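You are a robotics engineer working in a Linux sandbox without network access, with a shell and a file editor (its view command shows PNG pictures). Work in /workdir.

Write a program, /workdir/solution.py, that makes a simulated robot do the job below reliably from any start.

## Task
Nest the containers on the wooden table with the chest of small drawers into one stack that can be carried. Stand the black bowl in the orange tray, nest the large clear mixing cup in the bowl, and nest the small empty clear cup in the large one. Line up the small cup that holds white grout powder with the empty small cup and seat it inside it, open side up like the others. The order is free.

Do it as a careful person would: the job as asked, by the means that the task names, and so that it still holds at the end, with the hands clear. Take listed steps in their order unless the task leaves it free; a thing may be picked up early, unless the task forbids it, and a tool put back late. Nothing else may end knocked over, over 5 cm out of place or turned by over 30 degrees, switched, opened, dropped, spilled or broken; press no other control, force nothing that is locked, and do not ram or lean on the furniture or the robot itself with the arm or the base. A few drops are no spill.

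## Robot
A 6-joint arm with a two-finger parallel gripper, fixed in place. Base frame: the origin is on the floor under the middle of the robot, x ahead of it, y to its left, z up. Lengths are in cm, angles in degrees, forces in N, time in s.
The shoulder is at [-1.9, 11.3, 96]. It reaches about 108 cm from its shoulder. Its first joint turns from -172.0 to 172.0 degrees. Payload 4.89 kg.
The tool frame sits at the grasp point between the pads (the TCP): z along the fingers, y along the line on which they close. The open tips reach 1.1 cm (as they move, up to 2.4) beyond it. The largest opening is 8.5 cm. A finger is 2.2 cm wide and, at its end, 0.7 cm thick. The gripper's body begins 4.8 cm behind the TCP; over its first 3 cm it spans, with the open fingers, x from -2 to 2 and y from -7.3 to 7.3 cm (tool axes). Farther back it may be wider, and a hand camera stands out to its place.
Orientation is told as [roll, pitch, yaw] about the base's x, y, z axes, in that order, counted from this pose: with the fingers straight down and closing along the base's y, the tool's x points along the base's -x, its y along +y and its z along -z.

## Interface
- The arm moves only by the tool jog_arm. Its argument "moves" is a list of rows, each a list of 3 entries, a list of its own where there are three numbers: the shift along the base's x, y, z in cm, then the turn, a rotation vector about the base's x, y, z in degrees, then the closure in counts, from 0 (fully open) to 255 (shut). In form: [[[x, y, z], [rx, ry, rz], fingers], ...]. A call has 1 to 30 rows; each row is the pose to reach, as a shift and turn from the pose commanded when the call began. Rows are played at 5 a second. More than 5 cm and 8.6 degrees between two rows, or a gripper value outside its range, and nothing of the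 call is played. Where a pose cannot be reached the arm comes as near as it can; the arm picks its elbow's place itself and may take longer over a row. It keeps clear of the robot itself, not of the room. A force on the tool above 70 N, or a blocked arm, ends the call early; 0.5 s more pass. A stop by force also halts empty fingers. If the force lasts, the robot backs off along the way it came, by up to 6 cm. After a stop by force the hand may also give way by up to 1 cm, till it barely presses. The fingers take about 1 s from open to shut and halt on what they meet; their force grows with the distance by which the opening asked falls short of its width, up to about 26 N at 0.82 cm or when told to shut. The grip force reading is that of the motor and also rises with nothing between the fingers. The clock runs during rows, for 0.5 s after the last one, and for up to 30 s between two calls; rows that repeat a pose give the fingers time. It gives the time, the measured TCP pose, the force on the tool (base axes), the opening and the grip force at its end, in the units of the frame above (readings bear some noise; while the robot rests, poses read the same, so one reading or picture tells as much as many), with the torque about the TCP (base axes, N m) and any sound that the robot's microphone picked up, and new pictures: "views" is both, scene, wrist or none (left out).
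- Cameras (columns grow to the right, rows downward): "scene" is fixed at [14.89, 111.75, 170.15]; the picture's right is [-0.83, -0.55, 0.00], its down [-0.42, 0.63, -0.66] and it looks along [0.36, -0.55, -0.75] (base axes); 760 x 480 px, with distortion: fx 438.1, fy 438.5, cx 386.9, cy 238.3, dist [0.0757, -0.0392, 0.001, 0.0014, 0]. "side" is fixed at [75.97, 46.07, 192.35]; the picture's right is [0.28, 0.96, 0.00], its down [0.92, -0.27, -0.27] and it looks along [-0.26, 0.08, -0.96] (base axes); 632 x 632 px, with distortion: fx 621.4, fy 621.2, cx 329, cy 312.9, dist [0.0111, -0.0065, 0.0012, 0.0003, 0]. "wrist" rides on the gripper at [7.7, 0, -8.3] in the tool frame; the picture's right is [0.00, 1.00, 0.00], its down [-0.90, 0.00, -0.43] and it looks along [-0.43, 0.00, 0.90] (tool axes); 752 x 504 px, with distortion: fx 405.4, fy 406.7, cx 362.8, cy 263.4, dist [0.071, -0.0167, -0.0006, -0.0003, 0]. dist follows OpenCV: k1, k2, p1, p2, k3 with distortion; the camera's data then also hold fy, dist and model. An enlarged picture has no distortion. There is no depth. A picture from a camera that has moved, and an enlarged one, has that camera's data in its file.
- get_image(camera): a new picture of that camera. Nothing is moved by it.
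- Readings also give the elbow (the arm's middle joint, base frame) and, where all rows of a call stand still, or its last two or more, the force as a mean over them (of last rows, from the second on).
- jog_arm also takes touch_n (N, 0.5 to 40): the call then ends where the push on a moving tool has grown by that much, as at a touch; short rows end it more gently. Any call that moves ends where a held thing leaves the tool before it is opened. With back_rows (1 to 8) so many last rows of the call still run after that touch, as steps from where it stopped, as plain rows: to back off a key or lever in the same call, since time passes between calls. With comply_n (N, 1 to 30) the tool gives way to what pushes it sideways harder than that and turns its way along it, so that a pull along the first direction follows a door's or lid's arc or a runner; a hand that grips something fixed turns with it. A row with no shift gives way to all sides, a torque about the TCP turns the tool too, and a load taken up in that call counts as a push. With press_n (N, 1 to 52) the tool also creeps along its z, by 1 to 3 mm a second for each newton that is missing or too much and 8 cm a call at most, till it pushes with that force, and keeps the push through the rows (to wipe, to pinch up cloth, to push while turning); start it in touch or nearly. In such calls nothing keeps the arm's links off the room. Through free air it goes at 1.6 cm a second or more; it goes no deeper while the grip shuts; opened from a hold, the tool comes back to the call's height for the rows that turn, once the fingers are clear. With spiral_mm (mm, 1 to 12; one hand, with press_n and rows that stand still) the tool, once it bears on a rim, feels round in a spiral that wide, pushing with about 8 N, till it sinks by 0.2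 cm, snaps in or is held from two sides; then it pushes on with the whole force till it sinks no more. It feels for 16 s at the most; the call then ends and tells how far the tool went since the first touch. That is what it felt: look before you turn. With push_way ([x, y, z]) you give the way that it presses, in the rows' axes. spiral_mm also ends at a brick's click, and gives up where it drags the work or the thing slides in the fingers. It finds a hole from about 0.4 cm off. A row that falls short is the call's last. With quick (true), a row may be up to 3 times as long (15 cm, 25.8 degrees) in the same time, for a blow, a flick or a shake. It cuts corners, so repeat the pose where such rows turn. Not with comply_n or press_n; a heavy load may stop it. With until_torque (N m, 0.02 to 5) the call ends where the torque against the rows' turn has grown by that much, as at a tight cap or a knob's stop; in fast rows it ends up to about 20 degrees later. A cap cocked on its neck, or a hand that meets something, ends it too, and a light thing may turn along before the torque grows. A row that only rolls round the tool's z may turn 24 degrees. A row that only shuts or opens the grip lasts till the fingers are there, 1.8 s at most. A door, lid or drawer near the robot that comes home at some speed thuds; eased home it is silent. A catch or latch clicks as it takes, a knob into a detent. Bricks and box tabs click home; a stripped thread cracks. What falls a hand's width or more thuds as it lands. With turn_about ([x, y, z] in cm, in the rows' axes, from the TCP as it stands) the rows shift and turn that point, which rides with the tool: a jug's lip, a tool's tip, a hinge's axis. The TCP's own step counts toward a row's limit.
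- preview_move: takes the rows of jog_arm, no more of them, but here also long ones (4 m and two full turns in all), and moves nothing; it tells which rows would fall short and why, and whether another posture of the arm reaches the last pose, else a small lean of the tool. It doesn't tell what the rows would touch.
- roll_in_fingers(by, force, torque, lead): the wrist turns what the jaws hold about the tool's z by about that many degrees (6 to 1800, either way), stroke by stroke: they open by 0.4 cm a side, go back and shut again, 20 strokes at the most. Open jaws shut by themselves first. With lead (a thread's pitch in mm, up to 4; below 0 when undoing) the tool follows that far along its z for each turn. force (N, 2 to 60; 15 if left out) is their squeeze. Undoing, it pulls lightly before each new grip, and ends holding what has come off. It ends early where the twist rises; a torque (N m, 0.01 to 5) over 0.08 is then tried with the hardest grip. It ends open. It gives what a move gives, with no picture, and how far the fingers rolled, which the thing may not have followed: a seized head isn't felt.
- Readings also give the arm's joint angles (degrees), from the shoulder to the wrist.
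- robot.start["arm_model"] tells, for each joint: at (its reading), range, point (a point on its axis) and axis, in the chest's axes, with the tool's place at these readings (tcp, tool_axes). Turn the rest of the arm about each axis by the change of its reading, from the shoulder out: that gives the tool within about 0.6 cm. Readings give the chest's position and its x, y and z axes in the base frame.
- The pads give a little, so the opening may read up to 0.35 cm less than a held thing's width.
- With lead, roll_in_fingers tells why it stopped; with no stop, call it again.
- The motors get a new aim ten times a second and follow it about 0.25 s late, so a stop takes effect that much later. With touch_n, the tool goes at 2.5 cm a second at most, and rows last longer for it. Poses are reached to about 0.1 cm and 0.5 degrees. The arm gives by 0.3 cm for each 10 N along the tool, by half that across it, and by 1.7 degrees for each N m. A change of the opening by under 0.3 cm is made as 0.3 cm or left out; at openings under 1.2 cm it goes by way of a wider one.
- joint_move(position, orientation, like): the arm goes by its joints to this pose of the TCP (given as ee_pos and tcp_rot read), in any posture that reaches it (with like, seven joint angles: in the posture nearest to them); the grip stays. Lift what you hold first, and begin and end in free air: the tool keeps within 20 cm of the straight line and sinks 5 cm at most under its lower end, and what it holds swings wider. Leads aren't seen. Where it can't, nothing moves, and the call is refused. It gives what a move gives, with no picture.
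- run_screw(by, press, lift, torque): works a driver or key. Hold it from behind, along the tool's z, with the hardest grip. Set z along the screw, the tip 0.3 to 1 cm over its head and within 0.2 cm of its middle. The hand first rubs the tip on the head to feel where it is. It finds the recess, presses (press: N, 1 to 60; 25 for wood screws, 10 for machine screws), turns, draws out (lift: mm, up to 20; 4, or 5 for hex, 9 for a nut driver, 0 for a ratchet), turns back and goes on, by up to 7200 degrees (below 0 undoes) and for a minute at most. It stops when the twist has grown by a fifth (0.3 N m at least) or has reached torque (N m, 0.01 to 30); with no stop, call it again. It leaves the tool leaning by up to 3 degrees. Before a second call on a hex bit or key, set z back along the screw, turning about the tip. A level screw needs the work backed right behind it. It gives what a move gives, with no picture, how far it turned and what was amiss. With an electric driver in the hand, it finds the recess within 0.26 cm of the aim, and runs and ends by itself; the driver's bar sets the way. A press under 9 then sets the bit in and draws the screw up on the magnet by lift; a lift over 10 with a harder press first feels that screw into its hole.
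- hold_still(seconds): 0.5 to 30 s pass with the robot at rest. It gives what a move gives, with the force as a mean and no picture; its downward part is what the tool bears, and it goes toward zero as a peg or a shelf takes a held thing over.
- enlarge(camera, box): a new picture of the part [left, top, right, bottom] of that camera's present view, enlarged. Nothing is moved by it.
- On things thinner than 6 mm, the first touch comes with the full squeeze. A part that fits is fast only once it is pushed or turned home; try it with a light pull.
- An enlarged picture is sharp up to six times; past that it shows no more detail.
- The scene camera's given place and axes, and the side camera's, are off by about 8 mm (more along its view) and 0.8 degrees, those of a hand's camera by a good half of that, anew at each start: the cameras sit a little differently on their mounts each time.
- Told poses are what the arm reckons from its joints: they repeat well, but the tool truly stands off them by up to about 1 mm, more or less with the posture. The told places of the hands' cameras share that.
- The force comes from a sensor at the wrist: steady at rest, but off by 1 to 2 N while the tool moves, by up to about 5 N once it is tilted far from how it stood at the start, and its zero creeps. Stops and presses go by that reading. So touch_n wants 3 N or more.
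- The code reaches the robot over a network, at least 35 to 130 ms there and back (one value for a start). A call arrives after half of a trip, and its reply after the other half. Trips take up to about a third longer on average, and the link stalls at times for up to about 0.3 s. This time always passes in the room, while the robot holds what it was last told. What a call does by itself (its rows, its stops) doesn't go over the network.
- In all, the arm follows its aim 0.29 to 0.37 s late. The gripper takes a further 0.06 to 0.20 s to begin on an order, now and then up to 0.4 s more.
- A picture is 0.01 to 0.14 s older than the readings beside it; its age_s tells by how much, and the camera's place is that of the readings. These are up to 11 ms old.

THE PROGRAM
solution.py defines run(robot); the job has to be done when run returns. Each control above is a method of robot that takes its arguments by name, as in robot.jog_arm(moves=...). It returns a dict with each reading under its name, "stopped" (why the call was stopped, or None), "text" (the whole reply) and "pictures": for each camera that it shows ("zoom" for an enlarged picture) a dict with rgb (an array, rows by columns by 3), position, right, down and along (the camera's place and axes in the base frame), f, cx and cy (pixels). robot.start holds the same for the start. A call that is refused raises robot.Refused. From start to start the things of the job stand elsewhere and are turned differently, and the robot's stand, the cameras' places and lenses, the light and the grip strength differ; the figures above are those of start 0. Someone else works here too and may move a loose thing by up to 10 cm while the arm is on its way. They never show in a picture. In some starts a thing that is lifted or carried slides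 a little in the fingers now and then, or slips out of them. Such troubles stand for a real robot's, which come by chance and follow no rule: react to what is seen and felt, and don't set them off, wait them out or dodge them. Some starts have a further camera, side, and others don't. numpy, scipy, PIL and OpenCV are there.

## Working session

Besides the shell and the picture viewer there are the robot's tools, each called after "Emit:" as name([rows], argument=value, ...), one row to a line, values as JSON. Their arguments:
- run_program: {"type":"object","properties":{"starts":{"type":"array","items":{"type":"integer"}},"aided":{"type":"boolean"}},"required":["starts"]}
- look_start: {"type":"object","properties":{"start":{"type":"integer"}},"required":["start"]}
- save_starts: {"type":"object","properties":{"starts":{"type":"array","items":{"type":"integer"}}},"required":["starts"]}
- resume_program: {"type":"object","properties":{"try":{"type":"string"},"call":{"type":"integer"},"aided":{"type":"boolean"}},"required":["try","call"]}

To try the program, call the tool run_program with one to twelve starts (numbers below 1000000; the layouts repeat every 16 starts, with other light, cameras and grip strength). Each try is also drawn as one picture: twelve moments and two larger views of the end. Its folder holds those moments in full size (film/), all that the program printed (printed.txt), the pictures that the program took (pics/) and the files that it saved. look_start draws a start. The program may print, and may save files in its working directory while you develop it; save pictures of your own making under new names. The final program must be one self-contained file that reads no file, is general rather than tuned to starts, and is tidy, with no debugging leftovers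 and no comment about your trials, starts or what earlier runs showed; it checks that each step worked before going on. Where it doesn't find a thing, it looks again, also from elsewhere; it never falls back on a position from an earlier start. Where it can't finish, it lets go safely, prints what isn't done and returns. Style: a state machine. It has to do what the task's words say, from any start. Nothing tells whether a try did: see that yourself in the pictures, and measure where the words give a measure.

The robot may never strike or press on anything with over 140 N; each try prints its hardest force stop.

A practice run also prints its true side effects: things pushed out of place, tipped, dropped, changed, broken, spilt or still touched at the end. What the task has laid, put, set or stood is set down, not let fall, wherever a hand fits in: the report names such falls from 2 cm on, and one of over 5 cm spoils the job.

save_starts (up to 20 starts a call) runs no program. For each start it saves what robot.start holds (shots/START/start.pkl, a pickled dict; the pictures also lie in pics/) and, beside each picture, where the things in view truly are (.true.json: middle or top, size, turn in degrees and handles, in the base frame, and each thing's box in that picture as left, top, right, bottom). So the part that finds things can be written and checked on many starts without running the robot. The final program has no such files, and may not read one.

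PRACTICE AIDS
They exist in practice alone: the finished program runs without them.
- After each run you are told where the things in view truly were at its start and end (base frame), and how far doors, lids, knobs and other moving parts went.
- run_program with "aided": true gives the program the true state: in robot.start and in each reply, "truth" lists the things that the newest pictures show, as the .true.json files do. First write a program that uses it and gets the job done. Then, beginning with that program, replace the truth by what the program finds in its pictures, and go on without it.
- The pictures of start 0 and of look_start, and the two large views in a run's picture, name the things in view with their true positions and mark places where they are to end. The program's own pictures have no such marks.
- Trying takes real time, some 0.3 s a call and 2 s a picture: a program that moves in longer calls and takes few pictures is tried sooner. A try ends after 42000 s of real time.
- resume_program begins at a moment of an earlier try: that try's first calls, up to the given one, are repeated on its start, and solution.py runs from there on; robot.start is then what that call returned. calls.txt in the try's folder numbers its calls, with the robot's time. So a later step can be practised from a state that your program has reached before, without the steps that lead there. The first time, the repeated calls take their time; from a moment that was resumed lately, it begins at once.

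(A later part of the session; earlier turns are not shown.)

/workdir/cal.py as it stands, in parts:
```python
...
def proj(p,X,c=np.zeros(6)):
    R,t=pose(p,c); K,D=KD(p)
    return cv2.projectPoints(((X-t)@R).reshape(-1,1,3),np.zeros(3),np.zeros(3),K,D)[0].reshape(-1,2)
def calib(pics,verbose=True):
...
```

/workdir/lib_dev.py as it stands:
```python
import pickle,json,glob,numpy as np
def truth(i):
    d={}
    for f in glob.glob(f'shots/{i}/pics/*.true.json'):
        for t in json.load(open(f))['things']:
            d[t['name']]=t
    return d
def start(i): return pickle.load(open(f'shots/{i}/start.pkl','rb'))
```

Emit:
run_program(starts=[13,2,7,8,10,4,1,15,5,12], aided=true)

```text
start 13: the program ran to its end; ended at 31 s after 14 calls; force stops 0; side effects: none; picture: runs/006_start13/film.png
truly, at the start (base frame, cm): grout bowl middle [61.0, 70.9, 91.8], turned -172.0 degrees; empty hardware tray middle [37.7, 84.2, 89.2], turned 177.0 degrees; mixing cup middle [71.6, 58.0, 93.0], turned 46.0 degrees; empty paint cup middle [78.1, 48.5, 92.0], turned -113.0 degrees; cup of grout powder middle [83.6, 39.4, 92.0], turned -45.0 degrees
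truly, at the end (base frame, cm): grout bowl middle [61.0, 70.9, 91.8], turned -172.0 degrees; empty hardware tray middle [37.7, 84.2, 89.2], turned 177.0 degrees; mixing cup middle [71.6, 58.0, 93.0], turned 46.0 degrees; empty paint cup middle [78.1, 48.5, 92.0], turned -113.0 degrees; cup of grout powder middle [83.6, 39.4, 92.0], turned -45.0 degrees; worktop sample middle [22.5, 98.9, 93.0], turned -37.0 degrees; worktop sample middle [22.5, 98.9, 91.0], turned -41.0 degrees; worktop sample middle [22.5, 98.9, 89.0], turned -45.0 degrees; brass hinges drawer middle [68.1, 99.9, 99.9], slid to 0.0 (shut 0.0, open 16.0); black hinges drawer middle [56.1, 111.9, 99.9], slid to 0.0 (shut 0.0, open 16.0); braces drawer middle [68.1, 99.9, 108.4], slid to 0.0 (shut 0.0, open 16.0); dowels drawer middle [56.1, 111.9, 108.4], slid to 0.0 (shut 0.0, open 16.0); brass knobs drawer middle [68.1, 99.9, 91.4], slid to 0.0 (shut 0.0, open 16.0); black knobs drawer middle [56.1, 111.9, 91.4], slid to 0.0 (shut 0.0, open 16.0); red nuts drawer middle [68.1, 99.9, 116.9], slid to 0.0 (shut 0.0, open 16.0); crimp rings drawer middle [56.1, 111.9, 116.9], slid to 0.0 (shut 0.0, open 16.0)
truly, parts that move: yellow nuts drawer slides from 0 (shut) to 160 (open) mm: 0 at the start, 0 to 0 on the way, 0 at the end; old hardware drawer slides from 0 (shut) to 160 (open) mm: 0 at the start, 0 to 0 on the way, 0 at the end; elbows drawer slides from 0 (shut) to 160 (open) mm: 0 at the start, 0 to 0 on the way, 0 at the end; tees drawer slides from 0 (shut) to 160 (open) mm: 0 at the start, 0 to 0 on the way, 0 at the end; catches drawer slides from 0 (shut) to 160 (open) mm: 0 at the start, 0 to 0 on the way, 0 at the end; spare drawer slides from 0 (shut) to 160 (open) mm: 0 at the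 start, 0 to 0 on the way, 0 at the end; nickel hinges drawer slides from 0 (shut) to 160 (open) mm: 0 at the start, 0 to 0 on the way, 0 at the end; nickel knobs drawer slides from 0 (shut) to 160 (open) mm: 0 at the start, 0 to 0 on the way, 0 at the end

start 2: the program ran to its end; ended at 33 s after 14 calls; force stops 0; side effects: none; picture: runs/006_start2/film.png
truly, at the start (base frame, cm): grout bowl middle [56.1, 66.0, 91.8], turned -45.0 degrees; empty hardware tray middle [36.1, 85.3, 89.2], turned -110.0 degrees; mixing cup middle [64.6, 53.7, 93.0], turned -123.0 degrees; empty paint cup middle [75.9, 46.2, 92.0], turned -45.0 degrees; cup of grout powder middle [83.6, 39.4, 92.0], turned -45.0 degrees
truly, at the end (base frame, cm): grout bowl middle [56.1, 66.0, 91.8], turned -45.0 degrees; empty hardware tray middle [36.1, 85.3, 89.2], turned -110.0 degrees; mixing cup middle [64.6, 53.7, 93.0], turned -123.0 degrees; empty paint cup middle [75.9, 46.2, 92.0], turned -45.0 degrees; cup of grout powder middle [83.6, 39.4, 92.0], turned -45.0 degrees; worktop sample middle [22.5, 98.9, 93.0], turned -37.0 degrees; worktop sample middle [22.5, 98.9, 91.0], turned -41.0 degrees; worktop sample middle [22.5, 98.9, 89.0], turned -45.0 degrees; black hinges drawer middle [56.1, 111.9, 99.9], slid to 0.0 (shut 0.0, open 16.0); dowels drawer middle [56.1, 111.9, 108.4], slid to 0.0 (shut 0.0, open 16.0); brass hinges drawer middle [68.1, 99.9, 99.9], slid to 0.0 (shut 0.0, open 16.0); braces drawer middle [68.1, 99.9, 108.4], slid to 0.0 (shut 0.0, open 16.0); black knobs drawer middle [56.1, 111.9, 91.4], slid to 0.0 (shut 0.0, open 16.0); brass knobs drawer middle [68.1, 99.9, 91.4], slid to 0.0 (shut 0.0, open 16.0); crimp rings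 drawer middle [56.1, 111.9, 116.9], slid to 0.0 (shut 0.0, open 16.0); red nuts drawer middle [68.1, 99.9, 116.9], slid to 0.0 (shut 0.0, open 16.0)
truly, parts that move: yellow nuts drawer slides from 0 (shut) to 160 (open) mm: 0 at the start, 0 to 0 on the way, 0 at the end; elbows drawer slides from 0 (shut) to 160 (open) mm: 0 at the start, 0 to 0 on the way, 0 at the end; old hardware drawer slides from 0 (shut) to 160 (open) mm: 0 at the start, 0 to 0 on the way, 0 at the end; tees drawer slides from 0 (shut) to 160 (open) mm: 0 at the start, 0 to 0 on the way, 0 at the end; catches drawer slides from 0 (shut) to 160 (open) mm: 0 at the start, 0 to 0 on the way, 0 at the end; spare drawer slides from 0 (shut) to 160 (open) mm: 0 at the start, 0 to 0 on the way, 0 at the end; nickel hinges drawer slides from 0 (shut) to 160 (open) mm: 0 at the start, 0 to 0 on the way, 0 at the end; braces drawer slides from 0 (shut) to 160 (open) mm: 0 at the start, 0 to 0 on the way, 0 at the end

start 7: the program ran to its end; ended at 33 s after 14 calls; force stops 0; side effects: none; picture: runs/006_start7/film.png
truly, at the start (base frame, cm): grout bowl middle [47.1, 67.0, 91.8], turned -47.0 degrees; empty hardware tray middle [33.8, 85.7, 89.2], turned -163.0 degrees; mixing cup middle [62.8, 57.5, 93.0], turned -27.0 degrees; empty paint cup middle [68.8, 46.2, 92.0], turned -45.0 degrees; cup of grout powder middle [76.5, 39.4, 92.0], turned -45.0 degrees
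truly, at the end (base frame, cm): grout bowl middle [47.1, 67.0, 91.8], turned -47.0 degrees; empty hardware tray middle [33.8, 85.7, 89.2], turned -163.0 degrees; mixing cup middle [62.8, 57.5, 93.0], turned -27.0 degrees; empty paint cup middle [68.8, 46.2, 92.0], turned -45.0 degrees; cup of grout powder middle [76.5, 39.4, 92.0], turned -45.0 degrees; worktop sample middle [15.4, 98.9, 93.0], turned -37.0 degrees; worktop sample middle [15.4, 98.9, 91.0], turned -41.0 degrees; worktop sample middle [15.4, 98.9, 89.0], turned -45.0 degrees; wire nut middle [57.9, 99.5, 116.2], turned -66.0 degrees; brass hinges drawer middle [61.0, 99.9, 99.9], slid to 0.0 (shut 0.0, open 16.0); braces drawer middle [61.0, 99.9, 108.4], slid to 0.0 (shut 0.0, open 16.0); black hinges drawer middle [48.9, 111.9, 99.9], slid to 0.0 (shut 0.0, open 16.0); dowels drawer middle [48.9, 111.9, 108.4], slid to 0.0 (shut 0.0, open 16.0); brass knobs drawer middle [61.0, 99.9, 91.4], slid to 0.0 (shut 0.0, open 16.0); red nuts drawer middle [61.0, 99.9, 116.9], slid to 0.0 (shut 0.0, open 16.0); black knobs drawer middle [48.9, 111.9, 91.4], slid to 0.0 (shut 0.0, open 16.0)
truly, parts that move: yellow nuts drawer slides from 0 (shut) to 160 (open) mm: 0 at the start, 0 to 0 on the way, 0 at the end; old hardware drawer slides from 0 (shut) to 160 (open) mm: 0 at the start, 0 to 0 on the way, 0 at the end; elbows drawer slides from 0 (shut) to 160 (open) mm: 0 at the start, 0 to 0 on the way, 0 at the end; tees drawer slides from 0 (shut) to 160 (open) mm: 0 at the start, 0 to 0 on the way, 0 at the end; nickel hinges drawer slides from 0 (shut) to 160 (open) mm: 0 at the start, 0 to 0 on the way, 0 at the end; catches drawer slides from 0 (shut) to 160 (open) mm: 0 at the start, 0 to 0 on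 the way, 0 at the end; spare drawer slides from 0 (shut) to 160 (open) mm: 0 at the start, 0 to 0 on the way, 0 at the end; nickel knobs drawer slides from 0 (shut) to 160 (open) mm: 0 at the start, 0 to 0 on the way, 0 at the end

start 8: the program ran to its end; ended at 32 s after 14 calls; force stops 0; side effects: none; picture: runs/006_start8/film.png
truly, at the start (base frame, cm): grout bowl middle [62.6, 66.2, 91.8], turned 158.0 degrees; empty hardware tray middle [43.0, 83.4, 89.2], turned -75.0 degrees; mixing cup middle [67.4, 47.9, 93.0], turned 132.0 degrees; empty paint cup middle [79.7, 51.2, 92.0], turned -30.0 degrees; cup of grout powder middle [87.1, 35.9, 92.0], turned -45.0 degrees
truly, at the end (base frame, cm): grout bowl middle [62.6, 66.2, 91.8], turned 158.0 degrees; empty hardware tray middle [43.0, 83.4, 89.2], turned -75.0 degrees; mixing cup middle [67.4, 47.9, 93.0], turned 132.0 degrees; empty paint cup middle [79.7, 51.2, 92.0], turned -30.0 degrees; cup of grout powder middle [87.1, 35.9, 92.0], turned -45.0 degrees; worktop sample middle [26.0, 95.3, 93.0], turned -37.0 degrees; worktop sample middle [26.0, 95.3, 91.0], turned -41.0 degrees; worktop sample middle [26.0, 95.3, 89.0], turned -45.0 degrees; black hinges drawer middle [59.5, 108.4, 99.9], slid to 0.0 (shut 0.0, open 16.0); brass hinges drawer middle [71.6, 96.4, 99.9], slid to 0.0 (shut 0.0, open 16.0); dowels drawer middle [59.5, 108.4, 108.4], slid to 0.0 (shut 0.0, open 16.0); braces drawer middle [71.6, 96.4, 108.4], slid to 0.0 (shut 0.0, open 16.0); black knobs drawer middle [59.5, 108.4, 91.4], slid to 0.0 (shut 0.0, open 16.0); brass knobs drawer middle [71.6, 96.4, 91.4], slid to 0.0 (shut 0.0, open 16.0); crimp rings drawer middle [59.5, 108.4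, 116.9], slid to 0.0 (shut 0.0, open 16.0); red nuts drawer middle [71.6, 96.4, 116.9], slid to 0.0 (shut 0.0, open 16.0)
truly, parts that move: yellow nuts drawer slides from 0 (shut) to 160 (open) mm: 0 at the start, 0 to 0 on the way, 0 at the end; old hardware drawer slides from 0 (shut) to 160 (open) mm: 0 at the start, 0 to 0 on the way, 0 at the end; elbows drawer slides from 0 (shut) to 160 (open) mm: 0 at the start, 0 to 0 on the way, 0 at the end; tees drawer slides from 0 (shut) to 160 (open) mm: 0 at the start, 0 to 0 on the way, 0 at the end; catches drawer slides from 0 (shut) to 160 (open) mm: 0 at the start, 0 to 0 on the way, 0 at the end; spare drawer slides from 0 (shut) to 160 (open) mm: 0 at the start, 0 to 0 on the way, 0 at the end; nickel hinges drawer slides from 0 (shut) to 160 (open) mm: 0 at the start, 0 to 0 on the way, 0 at the end; nickel knobs drawer slides from 0 (shut) to 160 (open) mm: 0 at the start, 0 to 0 on the way, 0 at the end

start 10: the program ran to its end; ended at 32 s after 14 calls; force stops 0; side effects: none; picture: runs/006_start10/film.png
truly, at the start (base frame, cm): grout bowl middle [52.4, 64.4, 91.8], turned 93.0 degrees; empty hardware tray middle [34.0, 81.8, 89.2], turned -114.0 degrees; mixing cup middle [60.3, 47.6, 93.0], turned -45.0 degrees; empty paint cup middle [70.8, 41.7, 92.0], turned -23.0 degrees; cup of grout powder middle [76.5, 32.4, 92.0], turned -45.0 degrees
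truly, at the end (base frame, cm): grout bowl middle [52.4, 64.4, 91.8], turned 93.0 degrees; empty hardware tray middle [34.0, 81.8, 89.2], turned -114.0 degrees; mixing cup middle [60.3, 47.6, 93.0], turned -45.0 degrees; empty paint cup middle [70.8, 41.7, 92.0], turned -23.0 degrees; cup of grout powder middle [76.5, 32.4, 92.0], turned -45.0 degrees; worktop sample middle [15.4, 91.8, 93.0], turned -37.0 degrees; worktop sample middle [15.4, 91.8, 91.0], turned -41.0 degrees; worktop sample middle [15.4, 91.8, 89.0], turned -45.0 degrees; black hinges drawer middle [48.9, 104.9, 99.9], slid to 0.0 (shut 0.0, open 16.0); brass hinges drawer middle [61.0, 92.8, 99.9], slid to 0.0 (shut 0.0, open 16.0); dowels drawer middle [48.9, 104.9, 108.4], slid to 0.0 (shut 0.0, open 16.0); braces drawer middle [61.0, 92.8, 108.4], slid to 0.0 (shut 0.0, open 16.0); black knobs drawer middle [48.9, 104.9, 91.4], slid to 0.0 (shut 0.0, open 16.0); brass knobs drawer middle [61.0, 92.8, 91.4], slid to 0.0 (shut 0.0, open 16.0); crimp rings drawer middle [48.9, 104.9, 116.9], slid to 0.0 (shut 0.0, open 16.0); red nuts drawer middle [61.0, 92.8, 116.9], slid to 0.0 (shut 0.0, open 16.0)
truly, parts that move: old hardware drawer slides from 0 (shut) to 160 (open) mm: 0 at the start, 0 to 0 on the way, 0 at the end; yellow nuts drawer slides from 0 (shut) to 160 (open) mm: 0 at the start, 0 to 0 on the way, 0 at the end; elbows drawer slides from 0 (shut) to 160 (open) mm: 0 at the start, 0 to 0 on the way, 0 at the end; tees drawer slides from 0 (shut) to 160 (open) mm: 0 at the start, 0 to 0 on the way, 0 at the end; red nuts drawer slides from 0 (shut) to 160 (open) mm: 0 at the start, 0 to 0 on the way, 0 at the end; nickel hinges drawer slides from 0 (shut) to 160 (open) mm: 0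 at the start, 0 to 0 on the way, 0 at the end; braces drawer slides from 0 (shut) to 160 (open) mm: 0 at the start, 0 to 0 on the way, 0 at the end; catches drawer slides from 0 (shut) to 160 (open) mm: 0 at the start, 0 to 0 on the way, 0 at the end

start 4: the program ran to its end; ended at 34 s after 14 calls; force stops 0; side effects: none; picture: runs/006_start4/film.png
truly, at the start (base frame, cm): grout bowl middle [63.1, 66.8, 91.8], turned -18.0 degrees; empty hardware tray middle [42.2, 83.0, 89.2], turned -130.0 degrees; mixing cup middle [70.9, 51.2, 93.0], turned -45.0 degrees; empty paint cup middle [84.6, 47.9, 92.0], turned 81.0 degrees; cup of grout powder middle [87.1, 35.9, 92.0], turned -45.0 degrees
truly, at the end (base frame, cm): grout bowl middle [63.1, 66.8, 91.8], turned -18.0 degrees; empty hardware tray middle [42.2, 83.0, 89.2], turned -130.0 degrees; mixing cup middle [70.9, 51.2, 93.0], turned -45.0 degrees; empty paint cup middle [84.6, 47.9, 92.0], turned 81.0 degrees; cup of grout powder middle [87.1, 35.9, 92.0], turned -45.0 degrees; worktop sample middle [26.0, 95.3, 93.0], turned -37.0 degrees; worktop sample middle [26.0, 95.3, 91.0], turned -41.0 degrees; worktop sample middle [26.0, 95.3, 89.0], turned -45.0 degrees; black hinges drawer middle [59.5, 108.4, 99.9], slid to 0.0 (shut 0.0, open 16.0); dowels drawer middle [59.5, 108.4, 108.4], slid to 0.0 (shut 0.0, open 16.0); brass hinges drawer middle [71.6, 96.4, 99.9], slid to 0.0 (shut 0.0, open 16.0); braces drawer middle [71.6, 96.4, 108.4], slid to 0.0 (shut 0.0, open 16.0); black knobs drawer middle [59.5, 108.4, 91.4], slid to 0.0 (shut 0.0, open 16.0); brass knobs drawer middle [71.6, 96.4, 91.4], slid to 0.0 (shut 0.0, open 16.0); crimp rings drawer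 middle [59.5, 108.4, 116.9], slid to 0.0 (shut 0.0, open 16.0); red nuts drawer middle [71.6, 96.4, 116.9], slid to 0.0 (shut 0.0, open 16.0)
truly, parts that move: yellow nuts drawer slides from 0 (shut) to 160 (open) mm: 0 at the start, 0 to 0 on the way, 0 at the end; elbows drawer slides from 0 (shut) to 160 (open) mm: 0 at the start, 0 to 0 on the way, 0 at the end; old hardware drawer slides from 0 (shut) to 160 (open) mm: 0 at the start, 0 to 0 on the way, 0 at the end; tees drawer slides from 0 (shut) to 160 (open) mm: 0 at the start, 0 to 0 on the way, 0 at the end; catches drawer slides from 0 (shut) to 160 (open) mm: 0 at the start, 0 to 0 on the way, 0 at the end; spare drawer slides from 0 (shut) to 160 (open) mm: 0 at the start, 0 to 0 on the way, 0 at the end; nickel hinges drawer slides from 0 (shut) to 160 (open) mm: 0 at the start, 0 to 0 on the way, 0 at the end; nickel knobs drawer slides from 0 (shut) to 160 (open) mm: 0 at the start, 0 to 0 on the way, 0 at the end

start 1: the program ran to its end; ended at 33 s after 14 calls; force stops 0; side effects: none; picture: runs/006_start1/film.png
truly, at the start (base frame, cm): grout bowl middle [47.7, 74.8, 91.8], turned -64.0 degrees; empty hardware tray middle [37.7, 92.2, 89.2], turned -42.0 degrees; mixing cup middle [65.2, 59.8, 93.0], turned -75.0 degrees; empty paint cup middle [72.3, 49.7, 92.0], turned -45.0 degrees; cup of grout powder middle [80.1, 43.0, 92.0], turned -45.0 degrees
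truly, at the end (base frame, cm): grout bowl middle [47.7, 74.8, 91.8], turned -64.0 degrees; empty hardware tray middle [37.7, 92.2, 89.2], turned -42.0 degrees; mixing cup middle [65.2, 59.8, 93.0], turned -75.0 degrees; empty paint cup middle [72.3, 49.7, 92.0], turned -45.0 degrees; cup of grout powder middle [80.1, 43.0, 92.0], turned -45.0 degrees; worktop sample middle [18.9, 102.4, 93.0], turned -37.0 degrees; worktop sample middle [18.9, 102.4, 91.0], turned -41.0 degrees; worktop sample middle [18.9, 102.4, 89.0], turned -45.0 degrees; crimp ring middle [52.6, 112.6, 115.5], turned -49.0 degrees; black hinges drawer middle [52.5, 115.5, 99.9], slid to 0.0 (shut 0.0, open 16.0); brass hinges drawer middle [64.5, 103.5, 99.9], slid to 0.0 (shut 0.0, open 16.0); dowels drawer middle [52.5, 115.5, 108.4], slid to 0.0 (shut 0.0, open 16.0); braces drawer middle [64.5, 103.5, 108.4], slid to 0.0 (shut 0.0, open 16.0); black knobs drawer middle [52.5, 115.5, 91.4], slid to 0.0 (shut 0.0, open 16.0); brass knobs drawer middle [64.5, 103.5, 91.4], slid to 0.0 (shut 0.0, open 16.0); crimp rings drawer middle [52.5, 115.5, 116.9], slid to 0.0 (shut 0.0, open 16.0)
truly, parts that move: old hardware drawer slides from 0 (shut) to 160 (open) mm: 0 at the start, 0 to 0 on the way, 0 at the end; yellow nuts drawer slides from 0 (shut) to 160 (open) mm: 0 at the start, 0 to 0 on the way, 0 at the end; tees drawer slides from 0 (shut) to 160 (open) mm: 0 at the start, 0 to 0 on the way, 0 at the end; elbows drawer slides from 0 (shut) to 160 (open) mm: 0 at the start, 0 to 0 on the way, 0 at the end; catches drawer slides from 0 (shut) to 160 (open) mm: 0 at the start, 0 to 0 on the way, 0 at the end; spare drawer slides from 0 (shut) to 160 (open) mm: 0 at the start, 0 to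 0 on the way, 0 at the end; nickel hinges drawer slides from 0 (shut) to 160 (open) mm: 0 at the start, 0 to 0 on the way, 0 at the end; nickel knobs drawer slides from 0 (shut) to 160 (open) mm: 0 at the start, 0 to 0 on the way, 0 at the end

start 15: the program ran to its end; ended at 32 s after 14 calls; force stops 0; side effects: none; picture: runs/006_start15/film.png
truly, at the start (base frame, cm): grout bowl middle [52.5, 62.4, 91.8], turned -45.0 degrees; empty hardware tray middle [38.2, 85.4, 89.2], turned -168.0 degrees; mixing cup middle [60.5, 49.1, 93.0], turned 58.0 degrees; empty paint cup middle [74.3, 46.6, 92.0], turned -135.0 degrees; cup of grout powder middle [80.1, 35.9, 92.0], turned -45.0 degrees
truly, at the end (base frame, cm): grout bowl middle [52.5, 62.4, 91.8], turned -45.0 degrees; empty hardware tray middle [38.2, 85.4, 89.2], turned -168.0 degrees; mixing cup middle [60.5, 49.1, 93.0], turned 58.0 degrees; empty paint cup middle [74.3, 46.6, 92.0], turned -135.0 degrees; cup of grout powder middle [80.1, 35.9, 92.0], turned -45.0 degrees; worktop sample middle [19.0, 95.3, 93.0], turned -37.0 degrees; worktop sample middle [19.0, 95.3, 91.0], turned -41.0 degrees; worktop sample middle [19.0, 95.3, 89.0], turned -45.0 degrees; black hinges drawer middle [52.5, 108.4, 99.9], slid to 0.0 (shut 0.0, open 16.0); brass hinges drawer middle [64.5, 96.4, 99.9], slid to 0.0 (shut 0.0, open 16.0); dowels drawer middle [52.5, 108.4, 108.4], slid to 0.0 (shut 0.0, open 16.0); braces drawer middle [64.5, 96.4, 108.4], slid to 0.0 (shut 0.0, open 16.0); black knobs drawer middle [52.5, 108.4, 91.4], slid to 0.0 (shut 0.0, open 16.0); brass knobs drawer middle [64.5, 96.4, 91.4], slid to 0.0 (shut 0.0, open 16.0); crimp rings drawer middle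 [52.5, 108.4, 116.9], slid to 0.0 (shut 0.0, open 16.0); red nuts drawer middle [64.5, 96.4, 116.9], slid to 0.0 (shut 0.0, open 16.0)
truly, parts that move: yellow nuts drawer slides from 0 (shut) to 160 (open) mm: 0 at the start, 0 to 0 on the way, 0 at the end; old hardware drawer slides from 0 (shut) to 160 (open) mm: 0 at the start, 0 to 0 on the way, 0 at the end; elbows drawer slides from 0 (shut) to 160 (open) mm: 0 at the start, 0 to 0 on the way, 0 at the end; tees drawer slides from 0 (shut) to 160 (open) mm: 0 at the start, 0 to 0 on the way, 0 at the end; nickel hinges drawer slides from 0 (shut) to 160 (open) mm: 0 at the start, 0 to 0 on the way, 0 at the end; catches drawer slides from 0 (shut) to 160 (open) mm: 0 at the start, 0 to 0 on the way, 0 at the end; red nuts drawer slides from 0 (shut) to 160 (open) mm: 0 at the start, 0 to 0 on the way, 0 at the end; spare drawer slides from 0 (shut) to 160 (open) mm: 0 at the start, 0 to 0 on the way, 0 at the end

start 5: the program ran to its end; ended at 33 s after 14 calls; force stops 0; side effects: none; picture: runs/006_start5/film.png
truly, at the start (base frame, cm): grout bowl middle [58.2, 69.0, 91.8], turned -150.0 degrees; empty hardware tray middle [42.0, 79.3, 89.2], turned -128.0 degrees; mixing cup middle [75.9, 55.6, 93.0], turned -147.0 degrees; empty paint cup middle [80.9, 43.2, 92.0], turned 151.0 degrees; cup of grout powder middle [87.1, 35.9, 92.0], turned -45.0 degrees
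truly, at the end (base frame, cm): grout bowl middle [58.2, 69.0, 91.8], turned -150.0 degrees; empty hardware tray middle [42.0, 79.3, 89.2], turned -128.0 degrees; mixing cup middle [75.9, 55.6, 93.0], turned -147.0 degrees; empty paint cup middle [80.9, 43.2, 92.0], turned 151.0 degrees; cup of grout powder middle [87.1, 35.9, 92.0], turned -45.0 degrees; worktop sample middle [26.0, 95.3, 93.0], turned -37.0 degrees; worktop sample middle [26.0, 95.3, 91.0], turned -41.0 degrees; worktop sample middle [26.0, 95.3, 89.0], turned -45.0 degrees; brass hinges drawer middle [71.6, 96.4, 99.9], slid to 0.0 (shut 0.0, open 16.0); braces drawer middle [71.6, 96.4, 108.4], slid to 0.0 (shut 0.0, open 16.0); black hinges drawer middle [59.5, 108.4, 99.9], slid to 0.0 (shut 0.0, open 16.0); dowels drawer middle [59.5, 108.4, 108.4], slid to 0.0 (shut 0.0, open 16.0); brass knobs drawer middle [71.6, 96.4, 91.4], slid to 0.0 (shut 0.0, open 16.0); red nuts drawer middle [71.6, 96.4, 116.9], slid to 0.0 (shut 0.0, open 16.0); black knobs drawer middle [59.5, 108.4, 91.4], slid to 0.0 (shut 0.0, open 16.0); crimp rings drawer middle [59.5, 108.4, 116.9], slid to 0.0 (shut 0.0, open 16.0)
truly, parts that move: yellow nuts drawer slides from 0 (shut) to 160 (open) mm: 0 at the start, 0 to 0 on the way, 0 at the end; old hardware drawer slides from 0 (shut) to 160 (open) mm: 0 at the start, 0 to 0 on the way, 0 at the end; elbows drawer slides from 0 (shut) to 160 (open) mm: 0 at the start, 0 to 0 on the way, 0 at the end; tees drawer slides from 0 (shut) to 160 (open) mm: 0 at the start, 0 to 0 on the way, 0 at the end; catches drawer slides from 0 (shut) to 160 (open) mm: 0 at the start, 0 to 0 on the way, 0 at the end; spare drawer slides from 0 (shut) to 160 (open) mm: 0 at the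 start, 0 to 0 on the way, 0 at the end; nickel hinges drawer slides from 0 (shut) to 160 (open) mm: 0 at the start, 0 to 0 on the way, 0 at the end; nickel knobs drawer slides from 0 (shut) to 160 (open) mm: 0 at the start, 0 to 0 on the way, 0 at the end

start 12: the program ran to its end; ended at 32 s after 14 calls; force stops 0; side effects: none; picture: runs/006_start12/film.png
truly, at the start (base frame, cm): grout bowl middle [53.5, 64.1, 91.8], turned -68.0 degrees; empty hardware tray middle [36.4, 80.7, 89.2], turned -29.0 degrees; mixing cup middle [63.9, 51.1, 93.0], turned -45.0 degrees; empty paint cup middle [75.1, 44.8, 92.0], turned -110.0 degrees; cup of grout powder middle [80.1, 35.9, 92.0], turned -45.0 degrees
truly, at the end (base frame, cm): grout bowl middle [53.5, 64.1, 91.8], turned -68.0 degrees; empty hardware tray middle [36.4, 80.7, 89.2], turned -29.0 degrees; mixing cup middle [63.9, 51.1, 93.0], turned -45.0 degrees; empty paint cup middle [75.1, 44.8, 92.0], turned -110.0 degrees; cup of grout powder middle [80.1, 35.9, 92.0], turned -45.0 degrees; worktop sample middle [19.0, 95.3, 93.0], turned -37.0 degrees; worktop sample middle [19.0, 95.3, 91.0], turned -41.0 degrees; worktop sample middle [19.0, 95.3, 89.0], turned -45.0 degrees; brass hinges drawer middle [64.5, 96.4, 99.9], slid to 0.0 (shut 0.0, open 16.0); braces drawer middle [64.5, 96.4, 108.4], slid to 0.0 (shut 0.0, open 16.0); black hinges drawer middle [52.5, 108.4, 99.9], slid to 0.0 (shut 0.0, open 16.0); dowels drawer middle [52.5, 108.4, 108.4], slid to 0.0 (shut 0.0, open 16.0); brass knobs drawer middle [64.5, 96.4, 91.4], slid to 0.0 (shut 0.0, open 16.0); red nuts drawer middle [64.5, 96.4, 116.9], slid to 0.0 (shut 0.0, open 16.0); black knobs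 drawer middle [52.5, 108.4, 91.4], slid to 0.0 (shut 0.0, open 16.0); crimp rings drawer middle [52.5, 108.4, 116.9], slid to 0.0 (shut 0.0, open 16.0)
truly, parts that move: yellow nuts drawer slides from 0 (shut) to 160 (open) mm: 0 at the start, 0 to 0 on the way, 0 at the end; old hardware drawer slides from 0 (shut) to 160 (open) mm: 0 at the start, 0 to 0 on the way, 0 at the end; elbows drawer slides from 0 (shut) to 160 (open) mm: 0 at the start, 0 to 0 on the way, 0 at the end; tees drawer slides from 0 (shut) to 160 (open) mm: 0 at the start, 0 to 0 on the way, 0 at the end; nickel hinges drawer slides from 0 (shut) to 160 (open) mm: 0 at the start, 0 to 0 on the way, 0 at the end; catches drawer slides from 0 (shut) to 160 (open) mm: 0 at the start, 0 to 0 on the way, 0 at the end; red nuts drawer slides from 0 (shut) to 160 (open) mm: 0 at the start, 0 to 0 on the way, 0 at the end; spare drawer slides from 0 (shut) to 160 (open) mm: 0 at the start, 0 to 0 on the way, 0 at the end
```

```bash
cd /workdir; cat >> lib_dev.py <<'E'
def log(run): return pickle.load(open(f'runs/{run}/out.pkl','rb'))
def things(r):
    tr=r.get('truth') or []
    return {t['name']:t for t in (tr['things'] if isinstance(tr,dict) else tr)}
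S6=[13,2,7,8,10,4,1,15,5,12]
E
cat > t1.py <<'E'
from lib_dev import *; from cal import *
C={}; tiles=[]
for i in S6:
    L=log(f'006_start{i}'); P=[r['pictures']['wrist'] for t,r in L[1:] if 'wrist' in r['pictures']]
    print(i,end=' '); c=calib(P); print('  ',end=' '); calib(P[:6]); C[i]=c
    p=P[3]; r=[r for t,r in L if t=='survey'][1]
    Rt=Rot.from_euler('xyz',r['tcp_rot'],degrees=True).as_matrix()@np.diag([-1.,1,-1])
    im=np.max([q['rgb'] for q in P[:6]],0)
    pts=[]
    for s in (-1,1):
        pts+=[(x,s*4.26,1.1) for x in np.linspace(-1.1,1.1,6)]+[(x,s*4.26,z) for x in (-1.1,1.1) for z in np.linspace(-2.6,1.1,8)]
    uv=proj(p,np.array(pts)@Rt.T+r['ee_pos'],c)
    big=cv2.resize(im,None,fx=2,fy=2)
    for q in uv*2+.5: cv2.circle(big,tuple(q.round().astype(int)),1,(0,255,0),-1)
    tiles.append(np.hstack([big[630:1008,300:540],big[630:1008,920:1160]]))
pickle.dump(C,open('/tmp/C.pkl','wb'))
cv2.imwrite('/tmp/a.png',np.vstack([np.hstack(tiles[:3]),np.hstack(tiles[3:6])])[:,:,::-1])
L=log('006_start8'); P=[cv2.resize(r['pictures']['wrist']['rgb'],(500,335),interpolation=cv2.INTER_AREA) for t,r in L[1:] if 'wrist' in r['pictures']]
cv2.imwrite('/tmp/b.png',np.vstack([np.hstack(P[:3]),np.hstack(P[3:6])])[:,:,::-1])
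E
python3 t1.py
```

```text
13 3476 0.7634310713320354 0.1649371618268151 [-0.01   0.037  0.242  0.453  0.041  0.387]
   1830 1.3040881765657697 0.20114387242779275 [-0.021  0.037  0.27   0.458  0.056  0.385]
2 3212 1.621509827289727 0.16700764714796543 [-0.305 -0.524  1.166  0.123 -0.226  0.096]
   1519 2.6344930647844653 0.21396097416317153 [-0.266 -0.543  1.216  0.12  -0.25   0.111]
7 2849 1.1887527577903378 0.1691583405457525 [-0.161  0.118  0.041 -0.456 -0.208  0.173]
   1356 2.643287926375546 0.1990851416793435 [-0.173  0.123  0.046 -0.453 -0.2    0.162]
8 3029 1.669928992811318 0.1820515659927416 [-0.074 -0.544 -1.087  0.337 -0.314  0.25 ]
   1541 3.693575098891567 0.20740662527454903 [-0.091 -0.539 -1.06   0.351 -0.293  0.268]
10 2212 0.7849760300521467 0.23998648681904056 [-0.059 -0.18   0.171  0.185  0.096 -0.025]
   1120 1.7083079271698334 0.2853954557548738 [-0.088 -0.183  0.176  0.18   0.123 -0.018]
4 2842 0.8751229096304864 0.22328862650587328 [-0.255 -0.314 -0.2    0.166  0.158  0.223]
   1609 1.7190726177184432 0.2367271405795819 [-0.253 -0.313 -0.158  0.171  0.159  0.212]
1 2057 0.6963037810178071 0.30540363126492853 [ 0.12  -0.177 -0.766 -0.352 -0.146  0.002]
   1112 0.8698376813899408 0.29599079928875094 [ 0.165 -0.185 -0.691 -0.339 -0.16   0.002]
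15 2097 1.7465053132056776 0.21932724567193598 [ 0.036 -0.724 -0.485 -0.079 -0.534  0.257]
   981 2.6636019154339645 0.2580561055263613 [ 0.039 -0.715 -0.464 -0.06  -0.529  0.283]
5 2677 0.9081954372153371 0.19145766166503383 [-0.446 -0.256 -0.699 -0.022 -0.113 -0.009]
   1373 1.5910806692365373 0.21157794260880625 [-0.452 -0.255 -0.702 -0.026 -0.108 -0.032]
12 2334 1.1319578834751682 0.2807170175154804 [ 0.227  0.186 -0.509  0.807  0.249  0.228]
   1057 3.0347453949077736 0.34821573906841197 [ 0.281  0.157 -0.443  0.792  0.214  0.194]
```

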